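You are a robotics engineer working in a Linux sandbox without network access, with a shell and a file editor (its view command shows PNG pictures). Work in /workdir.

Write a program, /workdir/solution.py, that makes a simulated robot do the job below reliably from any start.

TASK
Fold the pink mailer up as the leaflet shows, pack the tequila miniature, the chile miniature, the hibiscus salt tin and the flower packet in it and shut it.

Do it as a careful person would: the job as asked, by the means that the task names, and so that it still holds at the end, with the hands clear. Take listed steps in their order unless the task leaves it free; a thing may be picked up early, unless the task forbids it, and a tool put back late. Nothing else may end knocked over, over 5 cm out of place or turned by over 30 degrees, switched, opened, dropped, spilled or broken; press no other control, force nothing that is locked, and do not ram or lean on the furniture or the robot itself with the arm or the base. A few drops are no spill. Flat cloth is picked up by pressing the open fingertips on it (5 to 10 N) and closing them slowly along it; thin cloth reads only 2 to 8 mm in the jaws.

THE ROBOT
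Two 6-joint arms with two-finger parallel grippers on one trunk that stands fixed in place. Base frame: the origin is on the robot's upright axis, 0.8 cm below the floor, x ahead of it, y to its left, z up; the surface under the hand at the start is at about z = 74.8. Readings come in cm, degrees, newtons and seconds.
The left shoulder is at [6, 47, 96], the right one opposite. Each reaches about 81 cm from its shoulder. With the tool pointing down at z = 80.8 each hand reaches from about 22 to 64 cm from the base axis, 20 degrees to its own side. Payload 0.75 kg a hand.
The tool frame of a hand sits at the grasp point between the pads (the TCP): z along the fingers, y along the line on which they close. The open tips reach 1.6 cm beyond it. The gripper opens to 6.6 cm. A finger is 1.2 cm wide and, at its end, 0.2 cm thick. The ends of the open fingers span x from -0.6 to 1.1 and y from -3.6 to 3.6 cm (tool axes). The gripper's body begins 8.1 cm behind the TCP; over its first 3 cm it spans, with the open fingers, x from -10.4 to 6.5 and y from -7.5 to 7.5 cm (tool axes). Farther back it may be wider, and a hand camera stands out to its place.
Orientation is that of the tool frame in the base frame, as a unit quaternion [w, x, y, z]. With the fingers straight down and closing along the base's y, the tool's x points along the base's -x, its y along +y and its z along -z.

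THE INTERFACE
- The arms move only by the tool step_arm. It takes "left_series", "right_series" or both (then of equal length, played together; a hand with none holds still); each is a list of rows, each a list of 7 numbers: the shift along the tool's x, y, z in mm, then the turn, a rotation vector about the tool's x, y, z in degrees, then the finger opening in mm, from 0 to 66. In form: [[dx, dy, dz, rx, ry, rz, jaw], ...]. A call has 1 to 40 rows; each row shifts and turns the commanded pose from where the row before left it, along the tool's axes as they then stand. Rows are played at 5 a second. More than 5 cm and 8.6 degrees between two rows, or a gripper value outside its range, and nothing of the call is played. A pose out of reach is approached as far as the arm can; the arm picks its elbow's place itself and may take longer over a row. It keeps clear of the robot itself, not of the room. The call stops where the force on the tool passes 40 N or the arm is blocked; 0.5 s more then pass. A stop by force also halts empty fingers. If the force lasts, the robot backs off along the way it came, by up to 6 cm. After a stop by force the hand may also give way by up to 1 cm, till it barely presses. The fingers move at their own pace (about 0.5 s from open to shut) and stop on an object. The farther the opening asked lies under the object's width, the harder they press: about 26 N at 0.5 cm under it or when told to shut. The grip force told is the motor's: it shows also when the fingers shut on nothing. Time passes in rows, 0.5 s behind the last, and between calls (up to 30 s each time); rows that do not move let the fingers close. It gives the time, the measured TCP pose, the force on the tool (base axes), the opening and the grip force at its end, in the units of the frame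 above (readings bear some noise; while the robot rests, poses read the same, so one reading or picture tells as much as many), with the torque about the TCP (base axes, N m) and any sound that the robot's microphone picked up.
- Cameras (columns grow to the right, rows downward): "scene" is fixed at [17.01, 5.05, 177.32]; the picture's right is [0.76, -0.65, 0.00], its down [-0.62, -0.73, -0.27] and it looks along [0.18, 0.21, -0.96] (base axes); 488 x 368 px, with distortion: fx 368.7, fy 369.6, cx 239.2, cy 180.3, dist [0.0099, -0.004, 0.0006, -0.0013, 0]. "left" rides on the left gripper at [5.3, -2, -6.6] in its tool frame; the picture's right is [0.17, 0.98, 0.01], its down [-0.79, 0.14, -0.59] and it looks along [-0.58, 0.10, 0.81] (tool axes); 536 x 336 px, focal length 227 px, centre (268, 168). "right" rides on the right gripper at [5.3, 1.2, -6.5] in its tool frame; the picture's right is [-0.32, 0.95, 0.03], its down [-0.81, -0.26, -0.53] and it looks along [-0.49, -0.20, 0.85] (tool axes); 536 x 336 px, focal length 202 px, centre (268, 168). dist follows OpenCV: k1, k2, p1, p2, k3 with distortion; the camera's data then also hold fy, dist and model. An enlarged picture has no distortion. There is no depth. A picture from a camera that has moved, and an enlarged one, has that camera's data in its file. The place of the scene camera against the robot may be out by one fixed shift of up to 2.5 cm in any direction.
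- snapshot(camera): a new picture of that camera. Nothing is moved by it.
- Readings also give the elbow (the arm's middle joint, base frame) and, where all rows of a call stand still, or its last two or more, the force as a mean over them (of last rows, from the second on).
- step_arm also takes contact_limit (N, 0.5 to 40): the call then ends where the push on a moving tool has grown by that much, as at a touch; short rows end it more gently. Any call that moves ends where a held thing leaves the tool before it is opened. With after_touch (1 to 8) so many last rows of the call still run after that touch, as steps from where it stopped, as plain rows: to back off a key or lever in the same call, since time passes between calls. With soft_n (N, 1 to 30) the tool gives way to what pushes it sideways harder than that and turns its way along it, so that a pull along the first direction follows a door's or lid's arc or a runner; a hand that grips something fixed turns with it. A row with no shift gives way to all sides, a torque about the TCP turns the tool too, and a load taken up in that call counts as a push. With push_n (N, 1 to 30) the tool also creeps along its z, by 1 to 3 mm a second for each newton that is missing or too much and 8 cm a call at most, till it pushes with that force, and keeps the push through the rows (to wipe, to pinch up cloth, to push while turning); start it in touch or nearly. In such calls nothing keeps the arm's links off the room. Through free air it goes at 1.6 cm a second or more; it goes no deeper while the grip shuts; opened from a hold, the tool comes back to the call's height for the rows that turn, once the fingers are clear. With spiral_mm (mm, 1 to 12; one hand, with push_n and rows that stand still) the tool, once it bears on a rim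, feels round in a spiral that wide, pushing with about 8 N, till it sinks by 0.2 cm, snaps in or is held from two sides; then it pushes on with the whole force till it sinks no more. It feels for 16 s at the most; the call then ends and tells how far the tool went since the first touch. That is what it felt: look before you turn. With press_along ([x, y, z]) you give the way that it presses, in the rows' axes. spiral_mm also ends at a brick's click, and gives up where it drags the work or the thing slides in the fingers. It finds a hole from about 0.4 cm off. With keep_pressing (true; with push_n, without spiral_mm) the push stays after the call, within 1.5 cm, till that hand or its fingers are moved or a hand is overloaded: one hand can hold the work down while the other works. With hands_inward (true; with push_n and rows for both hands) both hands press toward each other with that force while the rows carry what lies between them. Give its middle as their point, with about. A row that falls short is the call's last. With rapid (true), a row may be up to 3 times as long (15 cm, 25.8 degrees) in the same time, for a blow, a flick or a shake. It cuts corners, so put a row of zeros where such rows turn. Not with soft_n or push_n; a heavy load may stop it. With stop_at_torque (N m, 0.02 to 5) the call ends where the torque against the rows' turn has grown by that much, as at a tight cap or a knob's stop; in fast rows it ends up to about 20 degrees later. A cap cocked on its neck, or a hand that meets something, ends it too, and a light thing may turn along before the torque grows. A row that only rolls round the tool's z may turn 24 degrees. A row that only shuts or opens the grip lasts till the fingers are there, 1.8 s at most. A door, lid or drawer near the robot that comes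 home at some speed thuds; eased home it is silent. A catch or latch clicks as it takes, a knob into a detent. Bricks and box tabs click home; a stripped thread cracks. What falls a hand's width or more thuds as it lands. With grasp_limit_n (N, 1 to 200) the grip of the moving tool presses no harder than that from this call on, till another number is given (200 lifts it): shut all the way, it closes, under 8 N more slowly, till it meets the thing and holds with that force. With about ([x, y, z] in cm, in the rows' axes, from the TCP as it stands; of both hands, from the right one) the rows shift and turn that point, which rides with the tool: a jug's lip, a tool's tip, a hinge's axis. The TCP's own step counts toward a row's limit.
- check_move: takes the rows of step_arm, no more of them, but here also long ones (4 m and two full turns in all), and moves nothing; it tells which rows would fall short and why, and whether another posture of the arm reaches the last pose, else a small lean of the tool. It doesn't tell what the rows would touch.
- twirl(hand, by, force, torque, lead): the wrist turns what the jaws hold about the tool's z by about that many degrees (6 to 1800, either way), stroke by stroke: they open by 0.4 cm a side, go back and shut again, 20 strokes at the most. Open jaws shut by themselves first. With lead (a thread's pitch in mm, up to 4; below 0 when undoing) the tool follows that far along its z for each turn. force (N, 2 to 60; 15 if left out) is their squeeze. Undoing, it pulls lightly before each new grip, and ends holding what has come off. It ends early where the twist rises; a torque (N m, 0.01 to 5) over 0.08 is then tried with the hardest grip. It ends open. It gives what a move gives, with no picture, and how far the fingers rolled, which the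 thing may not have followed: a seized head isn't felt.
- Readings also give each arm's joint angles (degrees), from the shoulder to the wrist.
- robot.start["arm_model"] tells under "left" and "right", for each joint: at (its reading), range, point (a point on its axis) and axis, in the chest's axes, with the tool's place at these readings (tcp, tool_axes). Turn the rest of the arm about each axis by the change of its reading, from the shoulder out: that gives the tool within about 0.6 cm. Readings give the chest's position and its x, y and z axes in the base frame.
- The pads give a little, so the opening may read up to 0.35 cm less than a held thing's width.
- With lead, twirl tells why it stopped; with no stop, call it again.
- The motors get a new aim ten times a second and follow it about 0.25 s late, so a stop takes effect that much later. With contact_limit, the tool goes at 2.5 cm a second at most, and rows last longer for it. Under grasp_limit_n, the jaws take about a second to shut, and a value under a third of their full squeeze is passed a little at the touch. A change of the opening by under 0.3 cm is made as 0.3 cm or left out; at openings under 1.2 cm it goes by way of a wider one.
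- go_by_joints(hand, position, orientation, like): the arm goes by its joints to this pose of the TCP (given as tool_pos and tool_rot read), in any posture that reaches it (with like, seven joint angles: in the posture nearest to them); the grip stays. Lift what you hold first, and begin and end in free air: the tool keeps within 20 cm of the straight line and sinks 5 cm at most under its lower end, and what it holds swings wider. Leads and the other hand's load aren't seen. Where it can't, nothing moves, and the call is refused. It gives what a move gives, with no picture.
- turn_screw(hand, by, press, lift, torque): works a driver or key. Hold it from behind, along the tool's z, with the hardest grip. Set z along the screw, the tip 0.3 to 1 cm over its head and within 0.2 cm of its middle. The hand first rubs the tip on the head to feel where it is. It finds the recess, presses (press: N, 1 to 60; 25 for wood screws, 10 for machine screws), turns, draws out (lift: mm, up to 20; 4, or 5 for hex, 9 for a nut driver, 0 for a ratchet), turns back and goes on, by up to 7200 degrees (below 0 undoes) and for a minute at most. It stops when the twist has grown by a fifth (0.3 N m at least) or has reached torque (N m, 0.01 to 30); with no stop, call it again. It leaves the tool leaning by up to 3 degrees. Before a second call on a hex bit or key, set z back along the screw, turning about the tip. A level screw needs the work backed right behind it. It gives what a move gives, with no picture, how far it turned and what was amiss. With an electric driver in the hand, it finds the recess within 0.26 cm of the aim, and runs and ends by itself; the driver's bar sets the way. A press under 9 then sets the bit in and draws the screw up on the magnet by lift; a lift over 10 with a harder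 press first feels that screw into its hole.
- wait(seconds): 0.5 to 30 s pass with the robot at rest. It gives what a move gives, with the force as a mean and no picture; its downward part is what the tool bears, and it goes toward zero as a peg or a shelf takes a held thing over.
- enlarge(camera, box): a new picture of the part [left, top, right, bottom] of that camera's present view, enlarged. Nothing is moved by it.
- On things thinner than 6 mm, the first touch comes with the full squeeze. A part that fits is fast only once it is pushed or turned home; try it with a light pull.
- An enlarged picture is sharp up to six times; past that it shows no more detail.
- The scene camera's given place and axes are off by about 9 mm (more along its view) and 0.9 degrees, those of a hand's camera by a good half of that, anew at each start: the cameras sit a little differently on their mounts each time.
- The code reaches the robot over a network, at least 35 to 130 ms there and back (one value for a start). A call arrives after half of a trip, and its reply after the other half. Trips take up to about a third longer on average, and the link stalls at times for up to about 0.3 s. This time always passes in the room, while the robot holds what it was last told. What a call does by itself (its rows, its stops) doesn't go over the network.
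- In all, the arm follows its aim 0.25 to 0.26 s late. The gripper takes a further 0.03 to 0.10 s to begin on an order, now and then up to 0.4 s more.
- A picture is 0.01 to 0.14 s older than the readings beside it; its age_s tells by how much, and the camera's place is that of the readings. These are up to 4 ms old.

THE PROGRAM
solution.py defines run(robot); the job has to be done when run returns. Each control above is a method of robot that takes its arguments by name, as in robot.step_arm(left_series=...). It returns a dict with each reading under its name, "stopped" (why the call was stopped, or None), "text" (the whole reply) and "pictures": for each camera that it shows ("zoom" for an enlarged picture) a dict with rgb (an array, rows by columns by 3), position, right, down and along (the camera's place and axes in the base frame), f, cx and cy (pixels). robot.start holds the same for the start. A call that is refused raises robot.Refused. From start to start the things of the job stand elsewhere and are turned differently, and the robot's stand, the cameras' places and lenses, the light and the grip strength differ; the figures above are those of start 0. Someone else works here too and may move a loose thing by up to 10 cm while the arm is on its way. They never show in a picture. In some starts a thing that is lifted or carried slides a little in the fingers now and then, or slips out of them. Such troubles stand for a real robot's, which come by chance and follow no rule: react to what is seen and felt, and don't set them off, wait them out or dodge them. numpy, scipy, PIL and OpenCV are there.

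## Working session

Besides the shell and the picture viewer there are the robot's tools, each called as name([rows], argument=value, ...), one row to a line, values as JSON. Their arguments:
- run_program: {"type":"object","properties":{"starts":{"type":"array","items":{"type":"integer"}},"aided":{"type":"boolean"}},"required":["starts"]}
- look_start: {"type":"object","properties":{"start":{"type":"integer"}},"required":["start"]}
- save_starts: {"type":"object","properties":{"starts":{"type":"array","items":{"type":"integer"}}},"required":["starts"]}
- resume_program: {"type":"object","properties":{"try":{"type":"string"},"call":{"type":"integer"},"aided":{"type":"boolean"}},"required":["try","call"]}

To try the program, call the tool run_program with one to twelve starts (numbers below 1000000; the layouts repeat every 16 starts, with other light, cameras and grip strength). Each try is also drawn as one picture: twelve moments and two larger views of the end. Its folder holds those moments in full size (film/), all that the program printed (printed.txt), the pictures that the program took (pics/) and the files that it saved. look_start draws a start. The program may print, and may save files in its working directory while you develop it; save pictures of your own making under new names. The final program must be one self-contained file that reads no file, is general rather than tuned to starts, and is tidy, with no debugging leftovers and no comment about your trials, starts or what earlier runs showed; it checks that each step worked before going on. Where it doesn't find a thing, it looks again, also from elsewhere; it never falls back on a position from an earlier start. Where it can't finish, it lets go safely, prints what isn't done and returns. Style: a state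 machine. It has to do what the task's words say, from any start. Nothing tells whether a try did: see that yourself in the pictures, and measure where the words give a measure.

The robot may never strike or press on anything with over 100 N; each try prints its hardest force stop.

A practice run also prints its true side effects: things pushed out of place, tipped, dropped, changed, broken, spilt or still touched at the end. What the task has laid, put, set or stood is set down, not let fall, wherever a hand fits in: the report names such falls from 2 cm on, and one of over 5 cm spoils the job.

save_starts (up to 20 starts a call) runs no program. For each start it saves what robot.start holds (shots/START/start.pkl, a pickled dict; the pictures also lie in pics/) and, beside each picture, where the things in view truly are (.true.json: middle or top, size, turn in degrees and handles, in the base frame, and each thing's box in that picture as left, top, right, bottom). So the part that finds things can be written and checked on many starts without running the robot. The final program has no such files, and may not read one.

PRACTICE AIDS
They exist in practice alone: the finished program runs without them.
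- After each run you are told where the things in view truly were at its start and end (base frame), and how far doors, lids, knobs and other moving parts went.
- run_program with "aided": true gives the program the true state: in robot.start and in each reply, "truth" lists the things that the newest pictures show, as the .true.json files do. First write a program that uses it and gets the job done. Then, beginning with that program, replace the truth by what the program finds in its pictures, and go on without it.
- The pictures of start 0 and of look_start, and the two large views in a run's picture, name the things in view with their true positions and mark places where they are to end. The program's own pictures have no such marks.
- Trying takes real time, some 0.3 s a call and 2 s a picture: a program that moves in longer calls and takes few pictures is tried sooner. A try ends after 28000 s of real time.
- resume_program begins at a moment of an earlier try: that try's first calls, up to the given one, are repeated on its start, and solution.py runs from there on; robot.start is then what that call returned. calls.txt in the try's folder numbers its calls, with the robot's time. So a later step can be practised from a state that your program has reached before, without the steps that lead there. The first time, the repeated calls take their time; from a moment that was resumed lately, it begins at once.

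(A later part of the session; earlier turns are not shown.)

run_program(starts=[212,213,214,215,216,217,218,219,220,221,222,223], aided=true)

```text
start 212: the program ran to its end; ended at 1028 s after 553 calls; force stops 0; side effects: none; picture: runs/091_start212/film.png
truly, at the start (base frame, cm): pink mailer middle [28.6, 21.3, 74.5], turned -84.0 degrees; tequila miniature middle [31.5, 53.6, 75.2], turned 127.0 degrees; pink mailer inside top [29.0, 21.3, 74.7], turned -84.0 degrees; chile miniature middle [24.5, -16.0, 75.2], turned 130.0 degrees; hibiscus salt tin middle [48.5, -0.5, 75.3], turned -90.0 degrees; flower packet middle [45.0, 46.7, 75.3], turned -113.0 degrees; pink mailer right wall top middle [30.4, 5.1, 74.5], turned to 0.0 degrees (shut 90.0, open 0.0); pink mailer right inner wall middle [30.8, 1.8, 74.5], turned to 0.0 degrees (shut 90.0, open 0.0); pink mailer right outer wall middle [30.0, 8.5, 74.5], turned to -0.0 degrees (shut 90.0, open 0.0); pink mailer right front ear middle [21.2, 8.3, 74.5], turned to -0.0 degrees (shut 90.0, open 0.0); pink mailer right back ear middle [38.7, 10.2, 74.5], turned to 0.0 degrees (shut 90.0, open 0.0); pink mailer front wall middle [19.7, 20.3, 74.5], turned to 0.0 degrees (shut 90.0, open 0.0); pink mailer back wall middle [37.5, 22.3, 74.5], turned to -0.0 degrees (shut 90.0, open 0.0); pink mailer right lid wing middle [47.6, 12.4, 74.5], turned to 0.0 degrees (shut 90.0, open 0.0); pink mailer left back ear middle [36.0, 34.3, 74.5], turned to 0.0 degrees (shut 90.0, open 0.0); pink mailer lid middle [46.2, 23.3, 74.5], turned to -0.0 degrees (shut 90.0, open 0.0)
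truly, at the end (base frame, cm): pink mailer middle [36.4, 6.6, 74.5], turned -93.0 degrees; vodka bottle middle [40.8, -48.5, 93.9], turned -41.0 degrees; pink mailer left wall top middle [37.0, 16.1, 80.7], turned to 81.0 degrees (shut 90.0, open 0.0); pink mailer right wall top middle [35.9, -2.9, 80.7], turned to 87.4 degrees (shut 90.0, open 0.0); pink mailer left outer wall middle [37.0, 16.4, 77.6], turned to 89.6 degrees (shut 90.0, open 0.0); pink mailer left front ear middle [33.7, 16.2, 77.5], turned to 89.5 degrees (shut 90.0, open 0.0); pink mailer right outer wall middle [35.9, -3.3, 77.6], turned to 89.5 degrees (shut 90.0, open 0.0); pink mailer left inner wall middle [36.9, 15.7, 77.8], turned to 98.3 degrees (shut 90.0, open 0.0); pink mailer right lid wing middle [36.0, -2.2, 78.2], turned to 89.0 degrees (shut 90.0, open 0.0); pink mailer right inner wall middle [35.9, -2.6, 77.7], turned to 92.0 degrees (shut 90.0, open 0.0); dry vermouth bottle middle [61.9, -44.5, 112.9], turned -81.0 degrees; pink mailer lid middle [36.5, 6.6, 80.4], turned to 91.1 degrees (shut 90.0, open 0.0); leaflet middle [69.1, 25.1, 87.7], turned -81.0 degrees; pink mailer front wall middle [30.5, 6.9, 77.6], turned to 89.2 degrees (shut 90.0, open 0.0); pink mailer tuck flap middle [30.8, 6.9, 77.5], turned to 88.5 degrees (shut 90.0, open 0.0)
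truly, parts that move: pink mailer right wall top turns from 90 (shut) to 0 (open) degrees: 0 at the start, 0 to 98.7 on the way, 87.4 at the end; pink mailer right inner wall turns from 90 (shut) to 0 (open) degrees: 0 at the start, 0 to 99.4 on the way, 92 at the end; pink mailer right outer wall turns from 90 (shut) to 0 (open) degrees: -0 at the start, -0 to 90.4 on the way, 89.5 at the end; pink mailer right front ear turns from 90 (shut) to 0 (open) degrees: -0 at the start, -16.1 to 151.1 on the way, 89.5 at the end; pink mailer right back ear turns from 90 (shut) to 0 (open) degrees: 0 at the start, -13.4 to 142.2 on the way, 89.5 at the end; pink mailer front wall turns from 90 (shut) to 0 (open) degrees: 0 at the start, 0 to 143.5 on the way, 89.2 at the end; pink mailer back wall turns from 90 (shut) to 0 (open) degrees: -0 at the start, -0.1 to 142.4 on the way, 91.2 at the end; pink mailer right lid wing turns from 90 (shut) to 0 (open) degrees: 0 at the start, 0 to 90.5 on the way, 89 at the end

start 213: the program ran to its end; ended at 996 s after 560 calls; force stops 0; side effects: none; picture: runs/091_start213/film.png
truly, at the start (base frame, cm): pink mailer middle [35.3, 15.9, 74.5], turned -137.0 degrees; tequila miniature middle [23.3, -16.3, 75.3], turned -89.0 degrees; pink mailer inside top [35.6, 15.7, 74.6], turned -137.0 degrees; chile miniature middle [29.8, 41.2, 75.3], turned -125.0 degrees; hibiscus salt tin middle [46.4, 44.7, 75.2], turned -153.0 degrees; flower packet middle [48.7, -14.7, 75.3], turned -135.0 degrees; pink mailer right back ear middle [32.4, 1.3, 74.5], turned to 0.0 degrees (shut 90.0, open 0.0); pink mailer right outer wall middle [25.8, 7.2, 74.5], turned to -0.0 degrees (shut 90.0, open 0.0);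 pink mailer right lid wing middle [39.3, -4.6, 74.5], turned to 0.0 degrees (shut 90.0, open 0.0); pink mailer back wall middle [41.4, 9.4, 74.5], turned to -0.0 degrees (shut 90.0, open 0.0); pink mailer lid middle [47.3, 2.9, 74.5], turned to -0.0 degrees (shut 90.0, open 0.0); pink mailer front wall middle [29.3, 22.5, 74.5], turned to 0.0 degrees (shut 90.0, open 0.0); pink mailer tuck flap middle [53.0, -3.3, 74.5], turned to -0.0 degrees (shut 90.0, open 0.0); pink mailer left back ear middle [50.2, 17.7, 74.5], turned to 0.0 degrees (shut 90.0, open 0.0); pink mailer left lid wing middle [55.4, 10.2, 74.5], turned to 0.0 degrees (shut 90.0, open 0.0); pink mailer left outer wall middle [44.8, 24.7, 74.5], turned to -0.0 degrees (shut 90.0, open 0.0)
truly, at the end (base frame, cm): pink mailer middle [36.9, 6.8, 74.5], turned -94.0 degrees; pink mailer right wall top middle [36.3, -2.7, 80.6], turned to 89.4 degrees (shut 90.0, open 0.0); pink mailer left wall top middle [37.4, 16.3, 80.6], turned to 80.9 degrees (shut 90.0, open 0.0); pink mailer right front ear middle [32.9, -2.5, 77.4], turned to 89.5 degrees (shut 90.0, open 0.0); pink mailer right outer wall middle [36.2, -3.0, 77.5], turned to 89.5 degrees (shut 90.0, open 0.0); pink mailer left outer wall middle [37.5, 16.7, 77.5], turned to 89.6 degrees (shut 90.0, open 0.0); pink mailer right lid wing middle [36.3, -1.9, 78.1], turned to 89.0 degrees (shut 90.0, open 0.0); pink mailer right inner wall middle [36.3, -2.3, 77.6], turned to 89.9 degrees (shut 90.0, open 0.0); pink mailer left inner wall middle [37.4, 16.0, 77.7], turned to 98.3 degrees (shut 90.0, open 0.0); vodka bottle middle [36.3, -59.8, 93.2], turned -138.0 degrees; pink mailer lid middle [36.9, 6.8, 80.3], turned to 91.1 degrees (shut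 90.0, open 0.0); pink mailer front wall middle [30.9, 7.2, 77.5], turned to 89.1 degrees (shut 90.0, open 0.0); pink mailer tuck flap middle [31.2, 7.2, 77.4], turned to 88.5 degrees (shut 90.0, open 0.0)
truly, parts that move: pink mailer right back ear turns from 90 (shut) to 0 (open) degrees: 0 at the start, -13.3 to 141.2 on the way, 89.5 at the end; pink mailer right outer wall turns from 90 (shut) to 0 (open) degrees: -0 at the start, -0 to 90.4 on the way, 89.5 at the end; pink mailer right lid wing turns from 90 (shut) to 0 (open) degrees: 0 at the start, -1.3 to 89.2 on the way, 89 at the end; pink mailer back wall turns from 90 (shut) to 0 (open) degrees: -0 at the start, -0 to 142.3 on the way, 91.2 at the end; pink mailer lid turns from 90 (shut) to 0 (open) degrees: -0 at the start, -21.2 to 91.1 on the way, 91.1 at the end; pink mailer front wall turns from 90 (shut) to 0 (open) degrees: 0 at the start, 0 to 142.9 on the way, 89.1 at the end; pink mailer tuck flap turns from 90 (shut) to 0 (open) degrees: -0 at the start, -13 to 123 on the way, 88.5 at the end; pink mailer left back ear turns from 90 (shut) to 0 (open) degrees: 0 at the start, -13.3 to 148.1 on the way, 89.5 at the end

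start 214: the program ran to its end; ended at 1061 s after 586 calls; force stops 0; side effects: none; picture: runs/091_start214/film.png
truly, at the start (base frame, cm): pink mailer middle [33.6, 8.9, 74.7], turned -71.0 degrees; tequila miniature middle [23.4, -11.4, 75.5], turned 0.0 degrees; pink mailer inside top [34.0, 9.0, 74.9], turned -71.0 degrees; chile miniature middle [33.5, 52.5, 75.5], turned 29.0 degrees; hibiscus salt tin middle [56.0, 29.7, 75.4], turned 24.0 degrees; flower packet middle [50.0, -9.4, 75.5], turned -162.0 degrees; pink mailer right front ear middle [29.3, -5.5, 74.7], turned to -0.0 degrees (shut 90.0, open 0.0); pink mailer front wall middle [25.2, 5.9, 74.7], turned to 0.0 degrees (shut 90.0, open 0.0); pink mailer right outer wall middle [37.9, -3.3, 74.7], turned to -0.0 degrees (shut 90.0, open 0.0); pink mailer right wall top middle [39.0, -6.5, 74.7], turned to 0.0 degrees (shut 90.0, open 0.0); pink mailer right inner wall middle [40.1, -9.7, 74.7], turned to 0.0 degrees (shut 90.0, open 0.0); pink mailer right back ear middle [45.9, 0.3, 74.7], turned to 0.0 degrees (shut 90.0, open 0.0); pink mailer left back ear middle [37.9, 23.2, 74.7], turned to 0.0 degrees (shut 90.0, open 0.0); pink mailer back wall middle [42.1, 11.8, 74.7], turned to -0.0 degrees (shut 90.0, open 0.0); pink mailer left lid wing middle [46.8, 25.1, 74.7], turned to 0.0 degrees (shut 90.0, open 0.0); pink mailer left front ear middle [21.3, 17.4, 74.7], turned to -0.0 degrees (shut 90.0, open 0.0)
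truly, at the end (base frame, cm): pink mailer right wall top middle [36.2, -3.3, 80.8], turned to 92.8 degrees (shut 90.0, open 0.0); pink mailer left wall top middle [37.9, 15.7, 80.9], turned to 83.1 degrees (shut 90.0, open 0.0); pink mailer right front ear middle [32.9, -2.9, 77.7], turned to 89.5 degrees (shut 90.0, open 0.0); pink mailer left front ear middle [34.6, 16.0, 77.7], turned to 89.5 degrees (shut 90.0, open 0.0); pink mailer right outer wall middle [36.1, -3.6, 77.8], turned to 89.6 degrees (shut 90.0, open 0.0); pink mailer left outer wall middle [38.0, 16.0, 77.8], turned to 89.6 degrees (shut 90.0, open 0.0); pink mailer right lid wing middle [36.3, -2.5, 78.4], turned to 89.0 degrees (shut 90.0, open 0.0); pink mailer right inner wall middle [36.2, -2.9, 77.8], turned to 86.5 degrees (shut 90.0, open 0.0); pink mailer left lid wing middle [37.9, 14.9, 78.4], turned to 89.0 degrees (shut 90.0, open 0.0); pink mailer left inner wall middle [37.9, 15.3, 77.9], turned to 96.2 degrees (shut 90.0, open 0.0); pink mailer lid middle [37.1, 6.2, 80.6], turned to 91.1 degrees (shut 90.0, open 0.0); vodka bottle middle [37.6, -61.4, 93.8], turned -117.0 degrees; pink mailer front wall middle [31.1, 6.8, 77.8], turned to 89.2 degrees (shut 90.0, open 0.0); pink mailer tuck flap middle [31.4, 6.7, 77.7], turned to 88.5 degrees (shut 90.0, open 0.0)
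truly, parts that move: pink mailer right front ear turns from 90 (shut) to 0 (open) degrees: -0 at the start, -20.8 to 153.7 on the way, 89.5 at the end; pink mailer front wall turns from 90 (shut) to 0 (open) degrees: 0 at the start, 0 to 145.3 on the way, 89.2 at the end; pink mailer right outer wall turns from 90 (shut) to 0 (open) degrees: -0 at the start, -0 to 90.4 on the way, 89.6 at the end; pink mailer right wall top turns from 90 (shut) to 0 (open) degrees: 0 at the start, 0 to 99.4 on the way, 92.8 at the end; pink mailer right inner wall turns from 90 (shut) to 0 (open) degrees: 0 at the start, 0 to 100 on the way, 86.5 at the end; pink mailer right back ear turns from 90 (shut) to 0 (open) degrees: 0 at the start, -13.5 to 142.4 on the way, 89.5 at the end; pink mailer left back ear turns from 90 (shut) to 0 (open) degrees: 0 at the start, -13.5 to 140.3 on the way, 89.5 at the end; pink mailer back wall turns from 90 (shut) to 0 (open) degrees: -0 at the start, -0 to 142.4 on the way, 91.2 at the end

start 215: the program ran to its end; ended at 1091 s after 592 calls; force stops 0; side effects: none; picture: runs/091_start215/film.png
truly, at the start (base frame, cm): pink mailer middle [33.4, 22.6, 74.2], turned 26.0 degrees; tequila miniature middle [28.2, -13.4, 74.9], turned 95.0 degrees; pink mailer inside top [33.3, 23.0, 74.3], turned 26.0 degrees; chile miniature middle [54.7, -4.3, 74.9], turned -71.0 degrees; hibiscus salt tin middle [42.5, 49.0, 75.0], turned 180.0 degrees; flower packet middle [57.8, 48.2, 74.9], turned 40.0 degrees; pink mailer left front ear middle [26.5, 9.3, 74.2], turned to -0.0 degrees (shut 90.0, open 0.0); pink mailer front wall middle [37.4, 14.6, 74.2], turned to 0.0 degrees (shut 90.0, open 0.0); pink mailer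 left outer wall middle [21.9, 16.9, 74.2], turned to -0.0 degrees (shut 90.0, open 0.0); pink mailer left wall top middle [18.9, 15.3, 74.2], turned to -0.0 degrees (shut 90.0, open 0.0); pink mailer right lid wing middle [35.3, 43.4, 74.2], turned to 0.0 degrees (shut 90.0, open 0.0); pink mailer right back ear middle [40.4, 35.9, 74.2], turned to 0.0 degrees (shut 90.0, open 0.0); pink mailer left inner wall middle [15.9, 13.9, 74.2], turned to -0.0 degrees (shut 90.0, open 0.0); pink mailer lid middle [25.6, 38.5, 74.2], turned to -0.0 degrees (shut 90.0, open 0.0); pink mailer back wall middle [29.5, 30.6, 74.2], turned to -0.0 degrees (shut 90.0, open 0.0); pink mailer right outer wall middle [45.0, 28.3, 74.2], turned to -0.0 degrees (shut 90.0, open 0.0)
truly, at the end (base frame, cm): pink mailer middle [36.6, 6.4, 74.2], turned -92.0 degrees; pink mailer right wall top middle [36.3, -3.1, 80.3], turned to 83.3 degrees (shut 90.0, open 0.0); pink mailer left wall top middle [37.0, 16.0, 80.3], turned to 86.9 degrees (shut 90.0, open 0.0); pink mailer right front ear middle [33.0, -2.9, 77.2], turned to 89.5 degrees (shut 90.0, open 0.0); pink mailer left outer wall middle [37.0, 16.3, 77.3], turned to 89.6 degrees (shut 90.0, open 0.0); pink mailer right outer wall middle [36.3, -3.4, 77.3], turned to 89.6 degrees (shut 90.0, open 0.0); pink mailer left front ear middle [33.7, 16.1, 77.2], turned to 89.5 degrees (shut 90.0, open 0.0); pink mailer right lid wing middle [36.3, -2.3, 77.8], turned to 89.0 degrees (shut 90.0, open 0.0); pink mailer right inner wall middle [36.3, -2.7, 77.4], turned to 96.0 degrees (shut 90.0, open 0.0); pink mailer left lid wing middle [37.0, 15.2, 77.8], turned to 89.0 degrees (shut 90.0, open 0.0); pink mailer left inner wall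 middle [37.0, 15.6, 77.3], turned to 92.4 degrees (shut 90.0, open 0.0); pink mailer lid middle [36.7, 6.4, 80.1], turned to 91.1 degrees (shut 90.0, open 0.0); pink mailer front wall middle [30.7, 6.7, 77.2], turned to 89.2 degrees (shut 90.0, open 0.0); pink mailer tuck flap middle [31.0, 6.6, 77.1], turned to 88.5 degrees (shut 90.0, open 0.0)
truly, parts that move: pink mailer left front ear turns from 90 (shut) to 0 (open) degrees: -0 at the start, -11.8 to 152.3 on the way, 89.5 at the end; pink mailer front wall turns from 90 (shut) to 0 (open) degrees: 0 at the start, 0 to 141.9 on the way, 89.2 at the end; pink mailer left outer wall turns from 90 (shut) to 0 (open) degrees: -0 at the start, -0 to 90.4 on the way, 89.6 at the end; pink mailer left wall top turns from 90 (shut) to 0 (open) degrees: -0 at the start, -0.5 to 98.9 on the way, 86.9 at the end; pink mailer right lid wing turns from 90 (shut) to 0 (open) degrees: 0 at the start, 0 to 90.1 on the way, 89 at the end; pink mailer right back ear turns from 90 (shut) to 0 (open) degrees: 0 at the start, -12.6 to 142.9 on the way, 89.5 at the end; pink mailer left inner wall turns from 90 (shut) to 0 (open) degrees: -0 at the start, -0.4 to 110.6 on the way, 92.4 at the end; pink mailer lid turns from 90 (shut) to 0 (open) degrees: -0 at the start, -20 to 91.1 on the way, 91.1 at the end

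start 216: the program ran to its end; ended at 1038 s after 621 calls; force stops 0; side effects: none; picture: runs/091_start216/film.png
truly, at the start (base frame, cm): pink mailer middle [36.3, 20.8, 74.6], turned -95.0 degrees; tequila miniature middle [40.8, 56.2, 75.4], turned -6.0 degrees; pink mailer inside top [36.7, 20.8, 74.7], turned -95.0 degrees; chile miniature middle [40.5, -20.8, 75.4], turned 90.0 degrees; hibiscus salt tin middle [39.1, 45.4, 75.3], turned 4.0 degrees; flower packet middle [24.5, -10.6, 75.3], turned 65.0 degrees; pink mailer left inner wall middle [38.0, 40.4, 74.6], turned to 0.0 degrees (shut 90.0, open 0.0); pink mailer left wall top middle [37.7, 37.1, 74.6], turned to 0.0 degrees (shut 90.0, open 0.0); pink mailer right inner wall middle [34.6, 1.3, 74.6], turned to 0.0 degrees (shut 90.0, open 0.0); pink mailer left outer wall middle [37.4, 33.7, 74.6], turned to -0.0 degrees (shut 90.0, open 0.0); pink mailer right wall top middle [34.8, 4.6, 74.6], turned to 0.0 degrees (shut 90.0, open 0.0); pink mailer left front ear middle [28.5, 33.7, 74.6], turned to -0.0 degrees (shut 90.0, open 0.0); pink mailer right front ear middle [26.4, 9.5, 74.6], turned to -0.0 degrees (shut 90.0, open 0.0); pink mailer right outer wall middle [35.1, 8.0, 74.6], turned to -0.0 degrees (shut 90.0, open 0.0); pink mailer left back ear middle [46.1, 32.1, 74.6], turned to 0.0 degrees (shut 90.0, open 0.0); pink mailer right back ear middle [44.0, 8.0, 74.6], turned to 0.0 degrees (shut 90.0, open 0.0)
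truly, at the end (base frame, cm): pink mailer middle [35.2, 7.3, 74.6], turned -97.0 degrees; pink mailer left wall top middle [36.4, 16.7, 80.7], turned to 86.6 degrees (shut 90.0, open 0.0); pink mailer right wall top middle [34.1, -2.2, 80.7], turned to 86.8 degrees (shut 90.0, open 0.0); pink mailer left front ear middle [33.1, 17.1, 77.5], turned to 89.5 degrees (shut 90.0, open 0.0); pink mailer left outer wall middle [36.4, 17.1, 77.6], turned to 89.6 degrees (shut 90.0, open 0.0); pink mailer left inner wall middle [36.3, 16.4, 77.7], turned to 92.7 degrees (shut 90.0, open 0.0); pink mailer right outer wall middle [34.0, -2.5, 77.6], turned to 89.6 degrees (shut 90.0, open 0.0); pink mailer right lid wing middle [34.2, -1.4, 78.2], turned to 89.0 degrees (shut 90.0, open 0.0); pink mailer right inner wall middle [34.1, -1.8, 77.7], turned to 92.5 degrees (shut 90.0, open 0.0); vodka bottle middle [45.0, -51.9, 92.4], turned -49.0 degrees; pink mailer lid middle [35.3, 7.3, 80.4], turned to 91.1 degrees (shut 90.0, open 0.0); pink mailer front wall middle [29.3, 8.0, 77.6], turned to 89.2 degrees (shut 90.0, open 0.0); pink mailer tuck flap middle [29.6, 8.0, 77.5], turned to 88.5 degrees (shut 90.0, open 0.0)
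truly, parts that move: pink mailer left inner wall turns from 90 (shut) to 0 (open) degrees: 0 at the start, 0 to 109.2 on the way, 92.7 at the end; pink mailer left wall top turns from 90 (shut) to 0 (open) degrees: 0 at the start, -1.2 to 98.9 on the way, 86.6 at the end; pink mailer right inner wall turns from 90 (shut) to 0 (open) degrees: 0 at the start, 0 to 109 on the way, 92.5 at the end; pink mailer left outer wall turns from 90 (shut) to 0 (open) degrees: -0 at the start, -0 to 90.3 on the way, 89.6 at the end; pink mailer right wall top turns from 90 (shut) to 0 (open) degrees: 0 at the start, -1.2 to 95.6 on the way, 86.8 at the end; pink mailer left front ear turns from 90 (shut) to 0 (open) degrees: -0 at the start, -11.6 to 142.3 on the way, 89.5 at the end; pink mailer right front ear turns from 90 (shut) to 0 (open) degrees: -0 at the start, -11.6 to 152.3 on the way, 89.5 at the end; pink mailer right outer wall turns from 90 (shut) to 0 (open) degrees: -0 at the start, -0 to 90.4 on the way, 89.6 at the end

start 217: the program ran to its end; ended at 1105 s after 618 calls; force stops 0; side effects: none; picture: runs/091_start217/film.png
truly, at the start (base frame, cm): pink mailer middle [31.8, 16.8, 74.4], turned -39.0 degrees; tequila miniature middle [22.1, 50.1, 75.2], turned 34.0 degrees; pink mailer inside top [32.1, 17.1, 74.5], turned -39.0 degrees; chile miniature middle [27.6, -9.7, 75.2], turned -47.0 degrees; hibiscus salt tin middle [40.2, 48.9, 75.1], turned 177.0 degrees; flower packet middle [42.7, -13.9, 75.2], turned -4.0 degrees; pink mailer front wall middle [26.2, 9.8, 74.4], turned to 0.0 degrees (shut 90.0, open 0.0); pink mailer right front ear middle [35.7, 2.3, 74.4], turned to -0.0 degrees (shut 90.0, open 0.0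); pink mailer right outer wall middle [41.9, 8.7, 74.4], turned to -0.0 degrees (shut 90.0, open 0.0); pink mailer left lid wing middle [34.5, 37.5, 74.4], turned to 0.0 degrees (shut 90.0, open 0.0); pink mailer right wall top middle [44.5, 6.6, 74.4], turned to 0.0 degrees (shut 90.0, open 0.0); pink mailer left front ear middle [16.8, 17.5, 74.4], turned to -0.0 degrees (shut 90.0, open 0.0); pink mailer right inner wall middle [47.1, 4.5, 74.4], turned to 0.0 degrees (shut 90.0, open 0.0); pink mailer left back ear middle [27.9, 31.2, 74.4], turned to 0.0 degrees (shut 90.0, open 0.0); pink mailer tuck flap middle [48.2, 37.2, 74.4], turned to -0.0 degrees (shut 90.0, open 0.0); pink mailer right back ear middle [46.8, 16.0, 74.4], turned to 0.0 degrees (shut 90.0, open 0.0)
truly, at the end (base frame, cm): pink mailer middle [35.2, 6.9, 74.4], turned -96.0 degrees; pink mailer right wall top middle [34.1, -2.6, 80.5], turned to 87.7 degrees (shut 90.0, open 0.0); pink mailer left wall top middle [36.2, 16.3, 80.5], turned to 83.3 degrees (shut 90.0, open 0.0); pink mailer right front ear middle [30.8, -2.2, 77.3], turned to 89.5 degrees (shut 90.0, open 0.0); vodka bottle middle [44.0, -48.4, 92.4], turned -101.0 degrees; pink mailer right outer wall middle [34.1, -2.9, 77.4], turned to 89.5 degrees (shut 90.0, open 0.0); pink mailer right lid wing middle [34.2, -1.8, 78.0], turned to 89.0 degrees (shut 90.0, open 0.0); pink mailer right inner wall middle [34.2, -2.2, 77.5], turned to 91.7 degrees (shut 90.0, open 0.0); pink mailer left front ear middle [32.9, 16.7, 77.3], turned to 89.5 degrees (shut 90.0, open 0.0); pink mailer left outer wall middle [36.2, 16.7, 77.4], turned to 89.6 degrees (shut 90.0, open 0.0); pink mailer left lid wing middle [36.1, 15.5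, 78.0], turned to 89.0 degrees (shut 90.0, open 0.0); pink mailer left inner wall middle [36.2, 15.9, 77.5], turned to 96.0 degrees (shut 90.0, open 0.0); pink mailer lid middle [35.2, 6.9, 80.2], turned to 91.1 degrees (shut 90.0, open 0.0); dry vermouth bottle middle [58.1, -50.0, 112.9], turned -136.0 degrees; pink mailer front wall middle [29.3, 7.5, 77.4], turned to 89.1 degrees (shut 90.0, open 0.0); pink mailer tuck flap middle [29.6, 7.5, 77.3], turned to 88.5 degrees (shut 90.0, open 0.0)
truly, parts that move: pink mailer front wall turns from 90 (shut) to 0 (open) degrees: 0 at the start, 0 to 141.3 on the way, 89.1 at the end; pink mailer right front ear turns from 90 (shut) to 0 (open) degrees: -0 at the start, -10.5 to 153.1 on the way, 89.5 at the end; pink mailer right outer wall turns from 90 (shut) to 0 (open) degrees: -0 at the start, -0 to 90.5 on the way, 89.5 at the end; pink mailer left lid wing turns from 90 (shut) to 0 (open) degrees: 0 at the start, 0 to 91 on the way, 89 at the end; pink mailer right wall top turns from 90 (shut) to 0 (open) degrees: 0 at the start, 0 to 97.8 on the way, 87.7 at the end; pink mailer left front ear turns from 90 (shut) to 0 (open) degrees: -0 at the start, -10.5 to 151.1 on the way, 89.5 at the end; pink mailer right inner wall turns from 90 (shut) to 0 (open) degrees: 0 at the start, 0 to 110.1 on the way, 91.7 at the end; pink mailer left back ear turns from 90 (shut) to 0 (open) degrees: 0 at the start, -13.3 to 145.1 on the way, 89.5 at the end

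start 218: the program ran to its end; ended at 1021 s after 580 calls; force stops 0; side effects: none; picture: runs/091_start218/film.png
truly, at the start (base frame, cm): pink mailer middle [30.3, 8.0, 74.7], turned -76.0 degrees; tequila miniature middle [53.4, 36.9, 75.3], turned 51.0 degrees; pink mailer inside top [30.7, 8.1, 74.8], turned -76.0 degrees; chile miniature middle [51.8, -7.4, 75.3], turned -161.0 degrees; hibiscus salt tin middle [52.5, -20.4, 75.4], turned 7.0 degrees; flower packet middle [42.0, 55.5, 75.4], turned -126.0 degrees; pink mailer right front ear middle [24.6, -5.9, 74.7], turned to -0.0 degrees (shut 90.0, open 0.0); pink mailer right outer wall middle [33.4, -4.5, 74.7], turned to -0.0 degrees (shut 90.0, open 0.0); pink mailer right wall top middle [34.2, -7.8, 74.7], turned to 0.0 degrees (shut 90.0, open 0.0); pink mailer right inner wall middle [35.0, -11.0, 74.7], turned to 0.0 degrees (shut 90.0, open 0.0); pink mailer front wall middle [21.6, 5.9, 74.7], turned to 0.0 degrees (shut 90.0, open 0.0); pink mailer right back ear middle [41.8, -1.6, 74.7], turned to 0.0 degrees (shut 90.0, open 0.0); pink mailer back wall middle [39.0, 10.2, 74.7], turned to -0.0 degrees (shut 90.0, open 0.0); pink mailer right lid wing middle [50.2, 1.7, 74.7], turned to 0.0 degrees (shut 90.0, open 0.0); pink mailer left back ear middle [35.9, 21.9, 74.7], turned to 0.0 degrees (shut 90.0, open 0.0); pink mailer left front ear middle [18.8, 17.6, 74.7], turned to -0.0 degrees (shut 90.0, open 0.0)
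truly, at the end (base frame, cm): pink mailer middle [36.4, 6.3, 74.7], turned -94.0 degrees; vodka bottle middle [37.6, -50.7, 92.3], turned -128.0 degrees; pink mailer right wall top middle [35.7, -3.2, 80.8], turned to 86.5 degrees (shut 90.0, open 0.0); pink mailer left wall top middle [37.0, 15.8, 80.8], turned to 84.8 degrees (shut 90.0, open 0.0); pink mailer right front ear middle [32.4, -3.0, 77.6], turned to 89.5 degrees (shut 90.0, open 0.0); pink mailer right outer wall middle [35.7, -3.5, 77.7], turned to 89.6 degrees (shut 90.0, open 0.0); pink mailer right lid wing middle [35.8, -2.4, 78.3], turned to 89.0 degrees (shut 90.0, open 0.0); pink mailer left outer wall middle [37.1, 16.1, 77.7], turned to 89.6 degrees (shut 90.0, open 0.0); pink mailer right inner wall middle [35.7, -2.8, 77.8], turned to 92.8 degrees (shut 90.0, open 0.0); pink mailer left front ear middle [33.7, 16.0, 77.6], turned to 89.5 degrees (shut 90.0, open 0.0); pink mailer left lid wing middle [37.0, 15.0, 78.3], turned to 89.0 degrees (shut 90.0, open 0.0); pink mailer left inner wall middle [37.0, 15.4, 77.8], turned to 94.5 degrees (shut 90.0, open 0.0); pink mailer lid middle [36.4, 6.3, 80.5], turned to 91.1 degrees (shut 90.0, open 0.0); dry vermouth bottle middle [55.6, -54.4, 113.0], turned -114.0 degrees; pink mailer front wall middle [30.4, 6.7, 77.7], turned to 89.2 degrees (shut 90.0, open 0.0); pink mailer tuck flap middle [30.7, 6.7, 77.6], turned to 88.5 degrees (shut 90.0, open 0.0)
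truly, parts that move: pink mailer right front ear turns from 90 (shut) to 0 (open) degrees: -0 at the start, -12 to 152.2 on the way, 89.5 at the end; pink mailer right outer wall turns from 90 (shut) to 0 (open) degrees: -0 at the start, -0 to 90.4 on the way, 89.6 at the end; pink mailer right wall top turns from 90 (shut) to 0 (open) degrees: 0 at the start, 0 to 98 on the way, 86.5 at the end; pink mailer right inner wall turns from 90 (shut) to 0 (open) degrees: 0 at the start, -1.8 to 109.4 on the way, 92.8 at the end; pink mailer front wall turns from 90 (shut) to 0 (open) degrees: 0 at the start, 0 to 142 on the way, 89.2 at the end; pink mailer right back ear turns from 90 (shut) to 0 (open) degrees: 0 at the start, -17.4 to 140 on the way, 89.5 at the end; pink mailer back wall turns from 90 (shut) to 0 (open) degrees: -0 at the start, -0 to 143.7 on the way, 91.2 at the end; pink mailer right lid wing turns from 90 (shut) to 0 (open) degrees: 0 at the start, -0.7 to 89.7 on the way, 89 at the end
pack: the tequila miniature is not where it was

start 219: the program ran to its end; ended at 1076 s after 603 calls; force stops 0; side effects: none; picture: runs/091_start219/film.png
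truly, at the start (base frame, cm): pink mailer middle [30.4, 18.6, 74.7], turned -87.0 degrees; tequila miniature middle [25.1, -8.3, 75.5], turned -39.0 degrees; pink mailer inside top [30.8, 18.6, 74.9], turned -87.0 degrees; chile miniature middle [52.3, 38.9, 75.5], turned -131.0 degrees; hibiscus salt tin middle [29.4, 48.6, 75.4], turned 3.0 degrees; flower packet middle [42.2, -1.4, 75.5], turned -102.0 degrees; pink mailer right wall top middle [31.2, 2.3, 74.7], turned to 0.0 degrees (shut 90.0, open 0.0); pink mailer right inner wall middle [31.3, -1.0, 74.7], turned to 0.0 degrees (shut 90.0, open 0.0); pink mailer right outer wall middle [31.0, 5.7, 74.7], turned to -0.0 degrees (shut 90.0, open 0.0); pink mailer right front ear middle [22.2, 6.1, 74.7], turned to -0.0 degrees (shut 90.0, open 0.0); pink mailer right back ear middle [39.8, 6.9, 74.7], turned to 0.0 degrees (shut 90.0, open 0.0); pink mailer front wall middle [21.5, 18.2, 74.7], turned to 0.0 degrees (shut 90.0, open 0.0); pink mailer back wall middle [39.4, 19.0, 74.7], turned to -0.0 degrees (shut 90.0, open 0.0); pink mailer right lid wing middle [48.8, 8.5, 74.7], turned to 0.0 degrees (shut 90.0, open 0.0); pink mailer left inner wall middle [29.5, 38.2, 74.7], turned to 0.0 degrees (shut 90.0, open 0.0); pink mailer left wall top middle [29.7, 34.8, 74.7], turned to 0.0 degrees (shut 90.0, open 0.0)
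truly, at the end (base frame, cm): pink mailer middle [34.3, 7.3, 74.7], turned -94.0 degrees; pink mailer left wall top middle [35.0, 16.8, 80.9], turned to 82.4 degrees (shut 90.0, open 0.0); pink mailer right wall top middle [33.6, -2.2, 80.9], turned to 83.7 degrees (shut 90.0, open 0.0); pink mailer left outer wall middle [35.0, 17.1, 77.8], turned to 89.6 degrees (shut 90.0, open 0.0); pink mailer left inner wall middle [35.0, 16.4, 77.9], turned to 96.8 degrees (shut 90.0, open 0.0); pink mailer right outer wall middle [33.6, -2.5, 77.8], turned to 89.6 degrees (shut 90.0, open 0.0); pink mailer right lid wing middle [33.7, -1.4, 78.3], turned to 89.0 degrees (shut 90.0, open 0.0); pink mailer right inner wall middle [33.7, -1.8, 77.9], turned to 95.6 degrees (shut 90.0, open 0.0); vodka bottle middle [46.3, -51.3, 93.0], turned -53.0 degrees; pink mailer lid middle [34.3, 7.3, 80.6], turned to 91.1 degrees (shut 90.0, open 0.0); pink mailer front wall middle [28.4, 7.7, 77.7], turned to 89.2 degrees (shut 90.0, open 0.0); pink mailer tuck flap middle [28.7, 7.7, 77.6], turned to 88.5 degrees (shut 90.0, open 0.0)
truly, parts that move: pink mailer right wall top turns from 90 (shut) to 0 (open) degrees: 0 at the start, 0 to 97.4 on the way, 83.7 at the end; pink mailer right inner wall turns from 90 (shut) to 0 (open) degrees: 0 at the start, 0 to 110.4 on the way, 95.6 at the end; pink mailer right outer wall turns from 90 (shut) to 0 (open) degrees: -0 at the start, -0 to 90.4 on the way, 89.6 at the end; pink mailer right front ear turns from 90 (shut) to 0 (open) degrees: -0 at the start, -12.6 to 152.1 on the way, 89.5 at the end; pink mailer right back ear turns from 90 (shut) to 0 (open) degrees: 0 at the start, -14.5 to 141.4 on the way, 89.5 at the end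; pink mailer front wall turns from 90 (shut) to 0 (open) degrees: 0 at the start, 0 to 142.3 on the way, 89.2 at the end; pink mailer back wall turns from 90 (shut) to 0 (open) degrees: -0 at the start, -0.1 to 142.9 on the way, 91.2 at the end; pink mailer right lid wing turns from 90 (shut) to 0 (open) degrees: 0 at the start, -0.2 to 90.7 on the way, 89 at the end

start 220: the program ran to its end; ended at 1099 s after 662 calls; force stops 0; side effects: none; picture: runs/091_start220/film.png
truly, at the start (base frame, cm): pink mailer middle [29.5, 22.6, 73.9], turned -102.0 degrees; tequila miniature middle [43.6, -15.3, 74.7], turned -51.0 degrees; pink mailer inside top [29.9, 22.5, 74.1], turned -102.0 degrees; chile miniature middle [34.0, -3.0, 74.7], turned -6.0 degrees; hibiscus salt tin middle [52.9, 36.3, 74.7], turned -37.0 degrees; flower packet middle [40.4, 50.2, 74.7], turned 56.0 degrees; pink mailer right wall top middle [26.1, 6.7, 73.9], turned to 0.0 degrees (shut 90.0, open 0.0); pink mailer right inner wall middle [25.5, 3.4, 73.9], turned to 0.0 degrees (shut 90.0, open 0.0); pink mailer right outer wall middle [26.9, 10.0, 73.9], turned to -0.0 degrees (shut 90.0, open 0.0); pink mailer right back ear middle [35.6, 8.9, 73.9], turned to 0.0 degrees (shut 90.0, open 0.0); pink mailer left wall top middle [32.9, 38.6, 73.9], turned to 0.0 degrees (shut 90.0, open 0.0); pink mailer left inner wall middle [33.6, 41.8, 73.9], turned to 0.0 degrees (shut 90.0, open 0.0); pink mailer left outer wall middle [32.2, 35.2, 73.9], turned to -0.0 degrees (shut 90.0, open 0.0); pink mailer left back ear middle [40.7, 32.6, 73.9], turned to 0.0 degrees (shut 90.0, open 0.0); pink mailer right lid wing middle [44.7, 8.2, 73.9], turned to 0.0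 degrees (shut 90.0, open 0.0); pink mailer left front ear middle [23.4, 36.3, 73.9], turned to -0.0 degrees (shut 90.0, open 0.0)
truly, at the end (base frame, cm): pink mailer middle [35.4, 6.5, 73.9], turned -96.0 degrees; pink mailer left wall top middle [36.4, 16.0, 80.1], turned to 80.6 degrees (shut 90.0, open 0.0); pink mailer right wall top middle [34.4, -2.9, 80.1], turned to 86.3 degrees (shut 90.0, open 0.0); vodka bottle middle [35.5, -53.5, 91.9], turned -85.0 degrees; pink mailer left outer wall middle [36.4, 16.3, 77.0], turned to 89.6 degrees (shut 90.0, open 0.0); pink mailer left inner wall middle [36.3, 15.6, 77.2], turned to 98.7 degrees (shut 90.0, open 0.0); pink mailer right outer wall middle [34.4, -3.3, 77.0], turned to 89.6 degrees (shut 90.0, open 0.0); pink mailer right lid wing middle [34.5, -2.2, 77.6], turned to 89.0 degrees (shut 90.0, open 0.0); pink mailer right inner wall middle [34.4, -2.6, 77.1], turned to 93.1 degrees (shut 90.0, open 0.0); pink mailer lid middle [35.4, 6.5, 79.8], turned to 91.1 degrees (shut 90.0, open 0.0); dry vermouth bottle middle [57.9, -52.8, 111.1], turned -139.0 degrees
truly, parts that move: pink mailer right wall top turns from 90 (shut) to 0 (open) degrees: 0 at the start, -4.6 to 98.8 on the way, 86.3 at the end; pink mailer right inner wall turns from 90 (shut) to 0 (open) degrees: 0 at the start, 0 to 109.6 on the way, 93.1 at the end; pink mailer right outer wall turns from 90 (shut) to 0 (open) degrees: -0 at the start, -0 to 90.4 on the way, 89.6 at the end; pink mailer right back ear turns from 90 (shut) to 0 (open) degrees: 0 at the start, -14.3 to 142.6 on the way, 89.5 at the end; pink mailer left wall top turns from 90 (shut) to 0 (open) degrees: 0 at the start, 0 to 99 on the way, 80.6 at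 the end; pink mailer left inner wall turns from 90 (shut) to 0 (open) degrees: 0 at the start, 0 to 108.6 on the way, 98.7 at the end; pink mailer left outer wall turns from 90 (shut) to 0 (open) degrees: -0 at the start, -0 to 90.4 on the way, 89.6 at the end; pink mailer left back ear turns from 90 (shut) to 0 (open) degrees: 0 at the start, -14.3 to 135.5 on the way, 89.5 at the end

start 221: the program ran to its end; ended at 1004 s after 560 calls; force stops 0; side effects: none; picture: runs/091_start221/film.png
truly, at the start (base frame, cm): pink mailer middle [48.4, 13.2, 73.4], turned 38.0 degrees; tequila miniature middle [31.2, -11.7, 74.1], turned 154.0 degrees; pink mailer inside top [48.1, 13.5, 73.5], turned 38.0 degrees; chile miniature middle [51.3, 44.8, 74.1], turned -52.0 degrees; hibiscus salt tin middle [51.3, -16.3, 74.1], turned -93.0 degrees; flower packet middle [36.2, 45.8, 74.1], turned 24.0 degrees; pink mailer tuck flap middle [32.2, 33.8, 73.4], turned to -0.0 degrees (shut 90.0, open 0.0); pink mailer right lid wing middle [46.0, 34.0, 73.4], turned to 0.0 degrees (shut 90.0, open 0.0); pink mailer lid middle [37.4, 27.1, 73.4], turned to -0.0 degrees (shut 90.0, open 0.0); pink mailer left inner wall middle [32.9, 1.1, 73.4], turned to 0.0 degrees (shut 90.0, open 0.0); pink mailer back wall middle [42.8, 20.2, 73.4], turned to -0.0 degrees (shut 90.0, open 0.0); pink mailer right back ear middle [52.5, 27.6, 73.4], turned to 0.0 degrees (shut 90.0, open 0.0); pink mailer left wall top middle [35.5, 3.1, 73.4], turned to 0.0 degrees (shut 90.0, open 0.0); pink mailer left lid wing middle [28.7, 20.4, 73.4], turned to 0.0 degrees (shut 90.0, open 0.0); pink mailer left outer wall middle [38.2, 5.2, 73.4], turned to -0.0 degrees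 (shut 90.0, open 0.0); pink mailer left back ear middle [33.4, 12.6, 73.4], turned to 0.0 degrees (shut 90.0, open 0.0)
truly, at the end (base frame, cm): pink mailer middle [36.6, 6.1, 73.4], turned -99.0 degrees; pink mailer right wall top middle [35.1, -3.3, 79.5], turned to 90.9 degrees (shut 90.0, open 0.0); pink mailer left wall top middle [38.0, 15.5, 79.5], turned to 80.1 degrees (shut 90.0, open 0.0); pink mailer right outer wall middle [35.0, -3.7, 76.4], turned to 89.5 degrees (shut 90.0, open 0.0); pink mailer left outer wall middle [38.1, 15.8, 76.4], turned to 89.6 degrees (shut 90.0, open 0.0); pink mailer right lid wing middle [35.2, -2.6, 77.0], turned to 89.0 degrees (shut 90.0, open 0.0); pink mailer right inner wall middle [35.1, -2.9, 76.5], turned to 88.5 degrees (shut 90.0, open 0.0); pink mailer left inner wall middle [38.0, 15.1, 76.6], turned to 99.1 degrees (shut 90.0, open 0.0); vodka bottle middle [42.9, -56.2, 91.6], turned -156.0 degrees; pink mailer lid middle [36.6, 6.1, 79.2], turned to 91.1 degrees (shut 90.0, open 0.0)
truly, parts that move: pink mailer tuck flap turns from 90 (shut) to 0 (open) degrees: -0 at the start, -11.7 to 125.9 on the way, 88.5 at the end; pink mailer right lid wing turns from 90 (shut) to 0 (open) degrees: 0 at the start, -0.6 to 89.1 on the way, 89 at the end; pink mailer lid turns from 90 (shut) to 0 (open) degrees: -0 at the start, -21.4 to 91.1 on the way, 91.1 at the end; pink mailer left inner wall turns from 90 (shut) to 0 (open) degrees: 0 at the start, 0 to 110 on the way, 99.1 at the end; pink mailer back wall turns from 90 (shut) to 0 (open) degrees: -0 at the start, -0 to 142.4 on the way, 91.2 at the end; pink mailer right back ear turns from 90 (shut) to 0 (open) degrees: 0 at the start, -13.4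 to 143.4 on the way, 89.5 at the end; pink mailer left wall top turns from 90 (shut) to 0 (open) degrees: 0 at the start, -1.4 to 99.2 on the way, 80.1 at the end; pink mailer left lid wing turns from 90 (shut) to 0 (open) degrees: 0 at the start, -2.5 to 90.2 on the way, 89 at the end

start 222: the program ran to its end; ended at 993 s after 582 calls; force stops 0; side effects: none; picture: runs/091_start222/film.png
truly, at the start (base frame, cm): pink mailer middle [34.9, 19.8, 74.2], turned -85.0 degrees; tequila miniature middle [38.5, -9.8, 74.9], turned -103.0 degrees; pink mailer inside top [35.3, 19.8, 74.3], turned -85.0 degrees; chile miniature middle [27.8, -14.3, 74.9], turned 0.0 degrees; hibiscus salt tin middle [51.9, 41.4, 75.0], turned 97.0 degrees; flower packet middle [33.3, 49.5, 75.0], turned 95.0 degrees; pink mailer left inner wall middle [33.3, 39.4, 74.2], turned to 0.0 degrees (shut 90.0, open 0.0); pink mailer left back ear middle [42.7, 32.6, 74.2], turned to 0.0 degrees (shut 90.0, open 0.0); pink mailer left wall top middle [33.6, 36.0, 74.2], turned to 0.0 degrees (shut 90.0, open 0.0); pink mailer left outer wall middle [33.9, 32.7, 74.2], turned to -0.0 degrees (shut 90.0, open 0.0); pink mailer right front ear middle [27.1, 7.0, 74.2], turned to -0.0 degrees (shut 90.0, open 0.0); pink mailer right inner wall middle [36.5, 0.3, 74.2], turned to 0.0 degrees (shut 90.0, open 0.0); pink mailer right wall top middle [36.2, 3.6, 74.2], turned to 0.0 degrees (shut 90.0, open 0.0); pink mailer left lid wing middle [51.8, 32.2, 74.2], turned to 0.0 degrees (shut 90.0, open 0.0); pink mailer right outer wall middle [36.0, 7.0, 74.2], turned to -0.0 degrees (shut 90.0, open 0.0); pink mailer left front ear middle [25.1, 31.2, 74.2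], turned to -0.0 degrees (shut 90.0, open 0.0)
truly, at the end (base frame, cm): pink mailer middle [33.5, 7.6, 74.2], turned -97.0 degrees; pink mailer right wall top middle [32.3, -1.8, 80.3], turned to 89.0 degrees (shut 90.0, open 0.0); pink mailer left wall top middle [34.7, 17.1, 80.3], turned to 88.8 degrees (shut 90.0, open 0.0); pink mailer left outer wall middle [34.7, 17.4, 77.3], turned to 89.5 degrees (shut 90.0, open 0.0); pink mailer left front ear middle [31.4, 17.5, 77.1], turned to 89.5 degrees (shut 90.0, open 0.0); pink mailer right outer wall middle [32.2, -2.2, 77.3], turned to 89.5 degrees (shut 90.0, open 0.0); pink mailer right front ear middle [29.0, -1.4, 77.1], turned to 89.5 degrees (shut 90.0, open 0.0); pink mailer left lid wing middle [34.6, 16.3, 77.8], turned to 89.0 degrees (shut 90.0, open 0.0); pink mailer right lid wing middle [32.4, -1.1, 77.8], turned to 89.0 degrees (shut 90.0, open 0.0); pink mailer left inner wall middle [34.7, 16.7, 77.3], turned to 90.5 degrees (shut 90.0, open 0.0); pink mailer right inner wall middle [32.3, -1.5, 77.3], turned to 90.3 degrees (shut 90.0, open 0.0); pink mailer lid middle [33.5, 7.6, 80.0], turned to 91.1 degrees (shut 90.0, open 0.0); vodka bottle middle [48.6, -53.7, 93.6], turned -95.0 degrees
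truly, parts that move: pink mailer left inner wall turns from 90 (shut) to 0 (open) degrees: 0 at the start, 0 to 110.6 on the way, 90.5 at the end; pink mailer left back ear turns from 90 (shut) to 0 (open) degrees: 0 at the start, -17 to 141.1 on the way, 89.5 at the end; pink mailer left wall top turns from 90 (shut) to 0 (open) degrees: 0 at the start, -1.1 to 98 on the way, 88.8 at the end; pink mailer left outer wall turns from 90 (shut) to 0 (open) degrees: -0 at the start, -0 to 90.2 on the way, 89.5 at the end; pink mailer right front ear turns from 90 (shut) to 0 (open) degrees: -0 at the start, -12.9 to 153.4 on the way, 89.5 at the end; pink mailer right inner wall turns from 90 (shut) to 0 (open) degrees: 0 at the start, 0 to 107.8 on the way, 90.3 at the end; pink mailer right wall top turns from 90 (shut) to 0 (open) degrees: 0 at the start, 0 to 98.6 on the way, 89 at the end; pink mailer left lid wing turns from 90 (shut) to 0 (open) degrees: 0 at the start, -2.3 to 89.5 on the way, 89 at the end
pack: the hibiscus salt tin is not where it was

start 223: the program ran to its end; ended at 1040 s after 576 calls; force stops 0; side effects: none; picture: runs/091_start223/film.png
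truly, at the start (base frame, cm): pink mailer middle [29.7, 21.7, 73.9], turned -90.0 degrees; tequila miniature middle [26.6, 51.1, 74.7], turned -84.0 degrees; pink mailer inside top [30.1, 21.7, 74.0], turned -90.0 degrees; chile miniature middle [33.6, -13.4, 74.7], turned -150.0 degrees; hibiscus salt tin middle [50.9, 48.4, 74.6], turned 25.0 degrees; flower packet middle [23.0, -11.1, 74.6], turned -52.0 degrees; pink mailer right inner wall middle [29.5, 2.1, 73.9], turned to 0.0 degrees (shut 90.0, open 0.0); pink mailer right wall top middle [29.6, 5.4, 73.9], turned to 0.0 degrees (shut 90.0, open 0.0); pink mailer right outer wall middle [29.6, 8.8, 73.9], turned to -0.0 degrees (shut 90.0, open 0.0); pink mailer right front ear middle [20.8, 9.6, 73.9], turned to -0.0 degrees (shut 90.0, open 0.0); pink mailer right back ear middle [38.4, 9.5, 73.9], turned to 0.0 degrees (shut 90.0, open 0.0); pink mailer right lid wing middle [47.4, 10.6, 73.9], turned to 0.0 degrees (shut 90.0, open 0.0); pink mailer front wall middle [20.8, 21.8, 73.9], turned to 0.0 degrees (shut 90.0, open 0.0); pink mailer back wall middle [38.6, 21.6, 73.9], turned to -0.0 degrees (shut 90.0, open 0.0); pink mailer left wall top middle [29.8, 38.0, 73.9], turned to 0.0 degrees (shut 90.0, open 0.0); pink mailer left outer wall middle [29.8, 34.6, 73.9], turned to -0.0 degrees (shut 90.0, open 0.0)
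truly, at the end (base frame, cm): pink mailer left wall top middle [37.2, 17.0, 80.0], turned to 82.5 degrees (shut 90.0, open 0.0); vodka bottle middle [42.5, -48.1, 92.0], turned -125.0 degrees; dry vermouth bottle middle [56.2, -44.3, 111.7], turned -110.0 degrees; pink mailer right wall top middle [35.6, -2.0, 80.0], turned to 80.9 degrees (shut 90.0, open 0.0); pink mailer left outer wall middle [37.2, 17.3, 76.9], turned to 89.6 degrees (shut 90.0, open 0.0); pink mailer left front ear middle [33.9, 17.3, 76.8], turned to 89.5 degrees (shut 90.0, open 0.0); pink mailer left lid wing middle [37.2, 16.2, 77.5], turned to 89.0 degrees (shut 90.0, open 0.0); pink mailer left inner wall middle [37.2, 16.6, 77.1], turned to 96.8 degrees (shut 90.0, open 0.0); pink mailer right outer wall middle [35.5, -2.3, 76.9], turned to 89.6 degrees (shut 90.0, open 0.0); pink mailer right lid wing middle [35.7, -1.2, 77.5], turned to 89.0 degrees (shut 90.0, open 0.0); pink mailer right inner wall middle [35.6, -1.6, 77.1], turned to 98.4 degrees (shut 90.0, open 0.0); pink mailer lid middle [36.4, 7.5, 79.7], turned to 91.1 degrees (shut 90.0, open 0.0)
truly, parts that move: pink mailer right inner wall turns from 90 (shut) to 0 (open) degrees: 0 at the start, 0 to 110.2 on the way, 98.4 at the end; pink mailer right wall top turns from 90 (shut) to 0 (open) degrees: 0 at the start, -1.1 to 97.3 on the way, 80.9 at the end; pink mailer right outer wall turns from 90 (shut) to 0 (open) degrees: -0 at the start, -0 to 90.4 on the way, 89.6 at the end; pink mailer right front ear turns from 90 (shut) to 0 (open) degrees: -0 at the start, -13.9 to 151.9 on the way, 89.5 at the end; pink mailer right back ear turns from 90 (shut) to 0 (open) degrees: 0 at the start, -16 to 138.9 on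 the way, 89.5 at the end; pink mailer right lid wing turns from 90 (shut) to 0 (open) degrees: 0 at the start, 0 to 90 on the way, 89 at the end; pink mailer front wall turns from 90 (shut) to 0 (open) degrees: 0 at the start, 0 to 142.9 on the way, 89.2 at the end; pink mailer back wall turns from 90 (shut) to 0 (open) degrees: -0 at the start, -0 to 143.3 on the way, 91.2 at the end
pack: the chile miniature is not where it was
```

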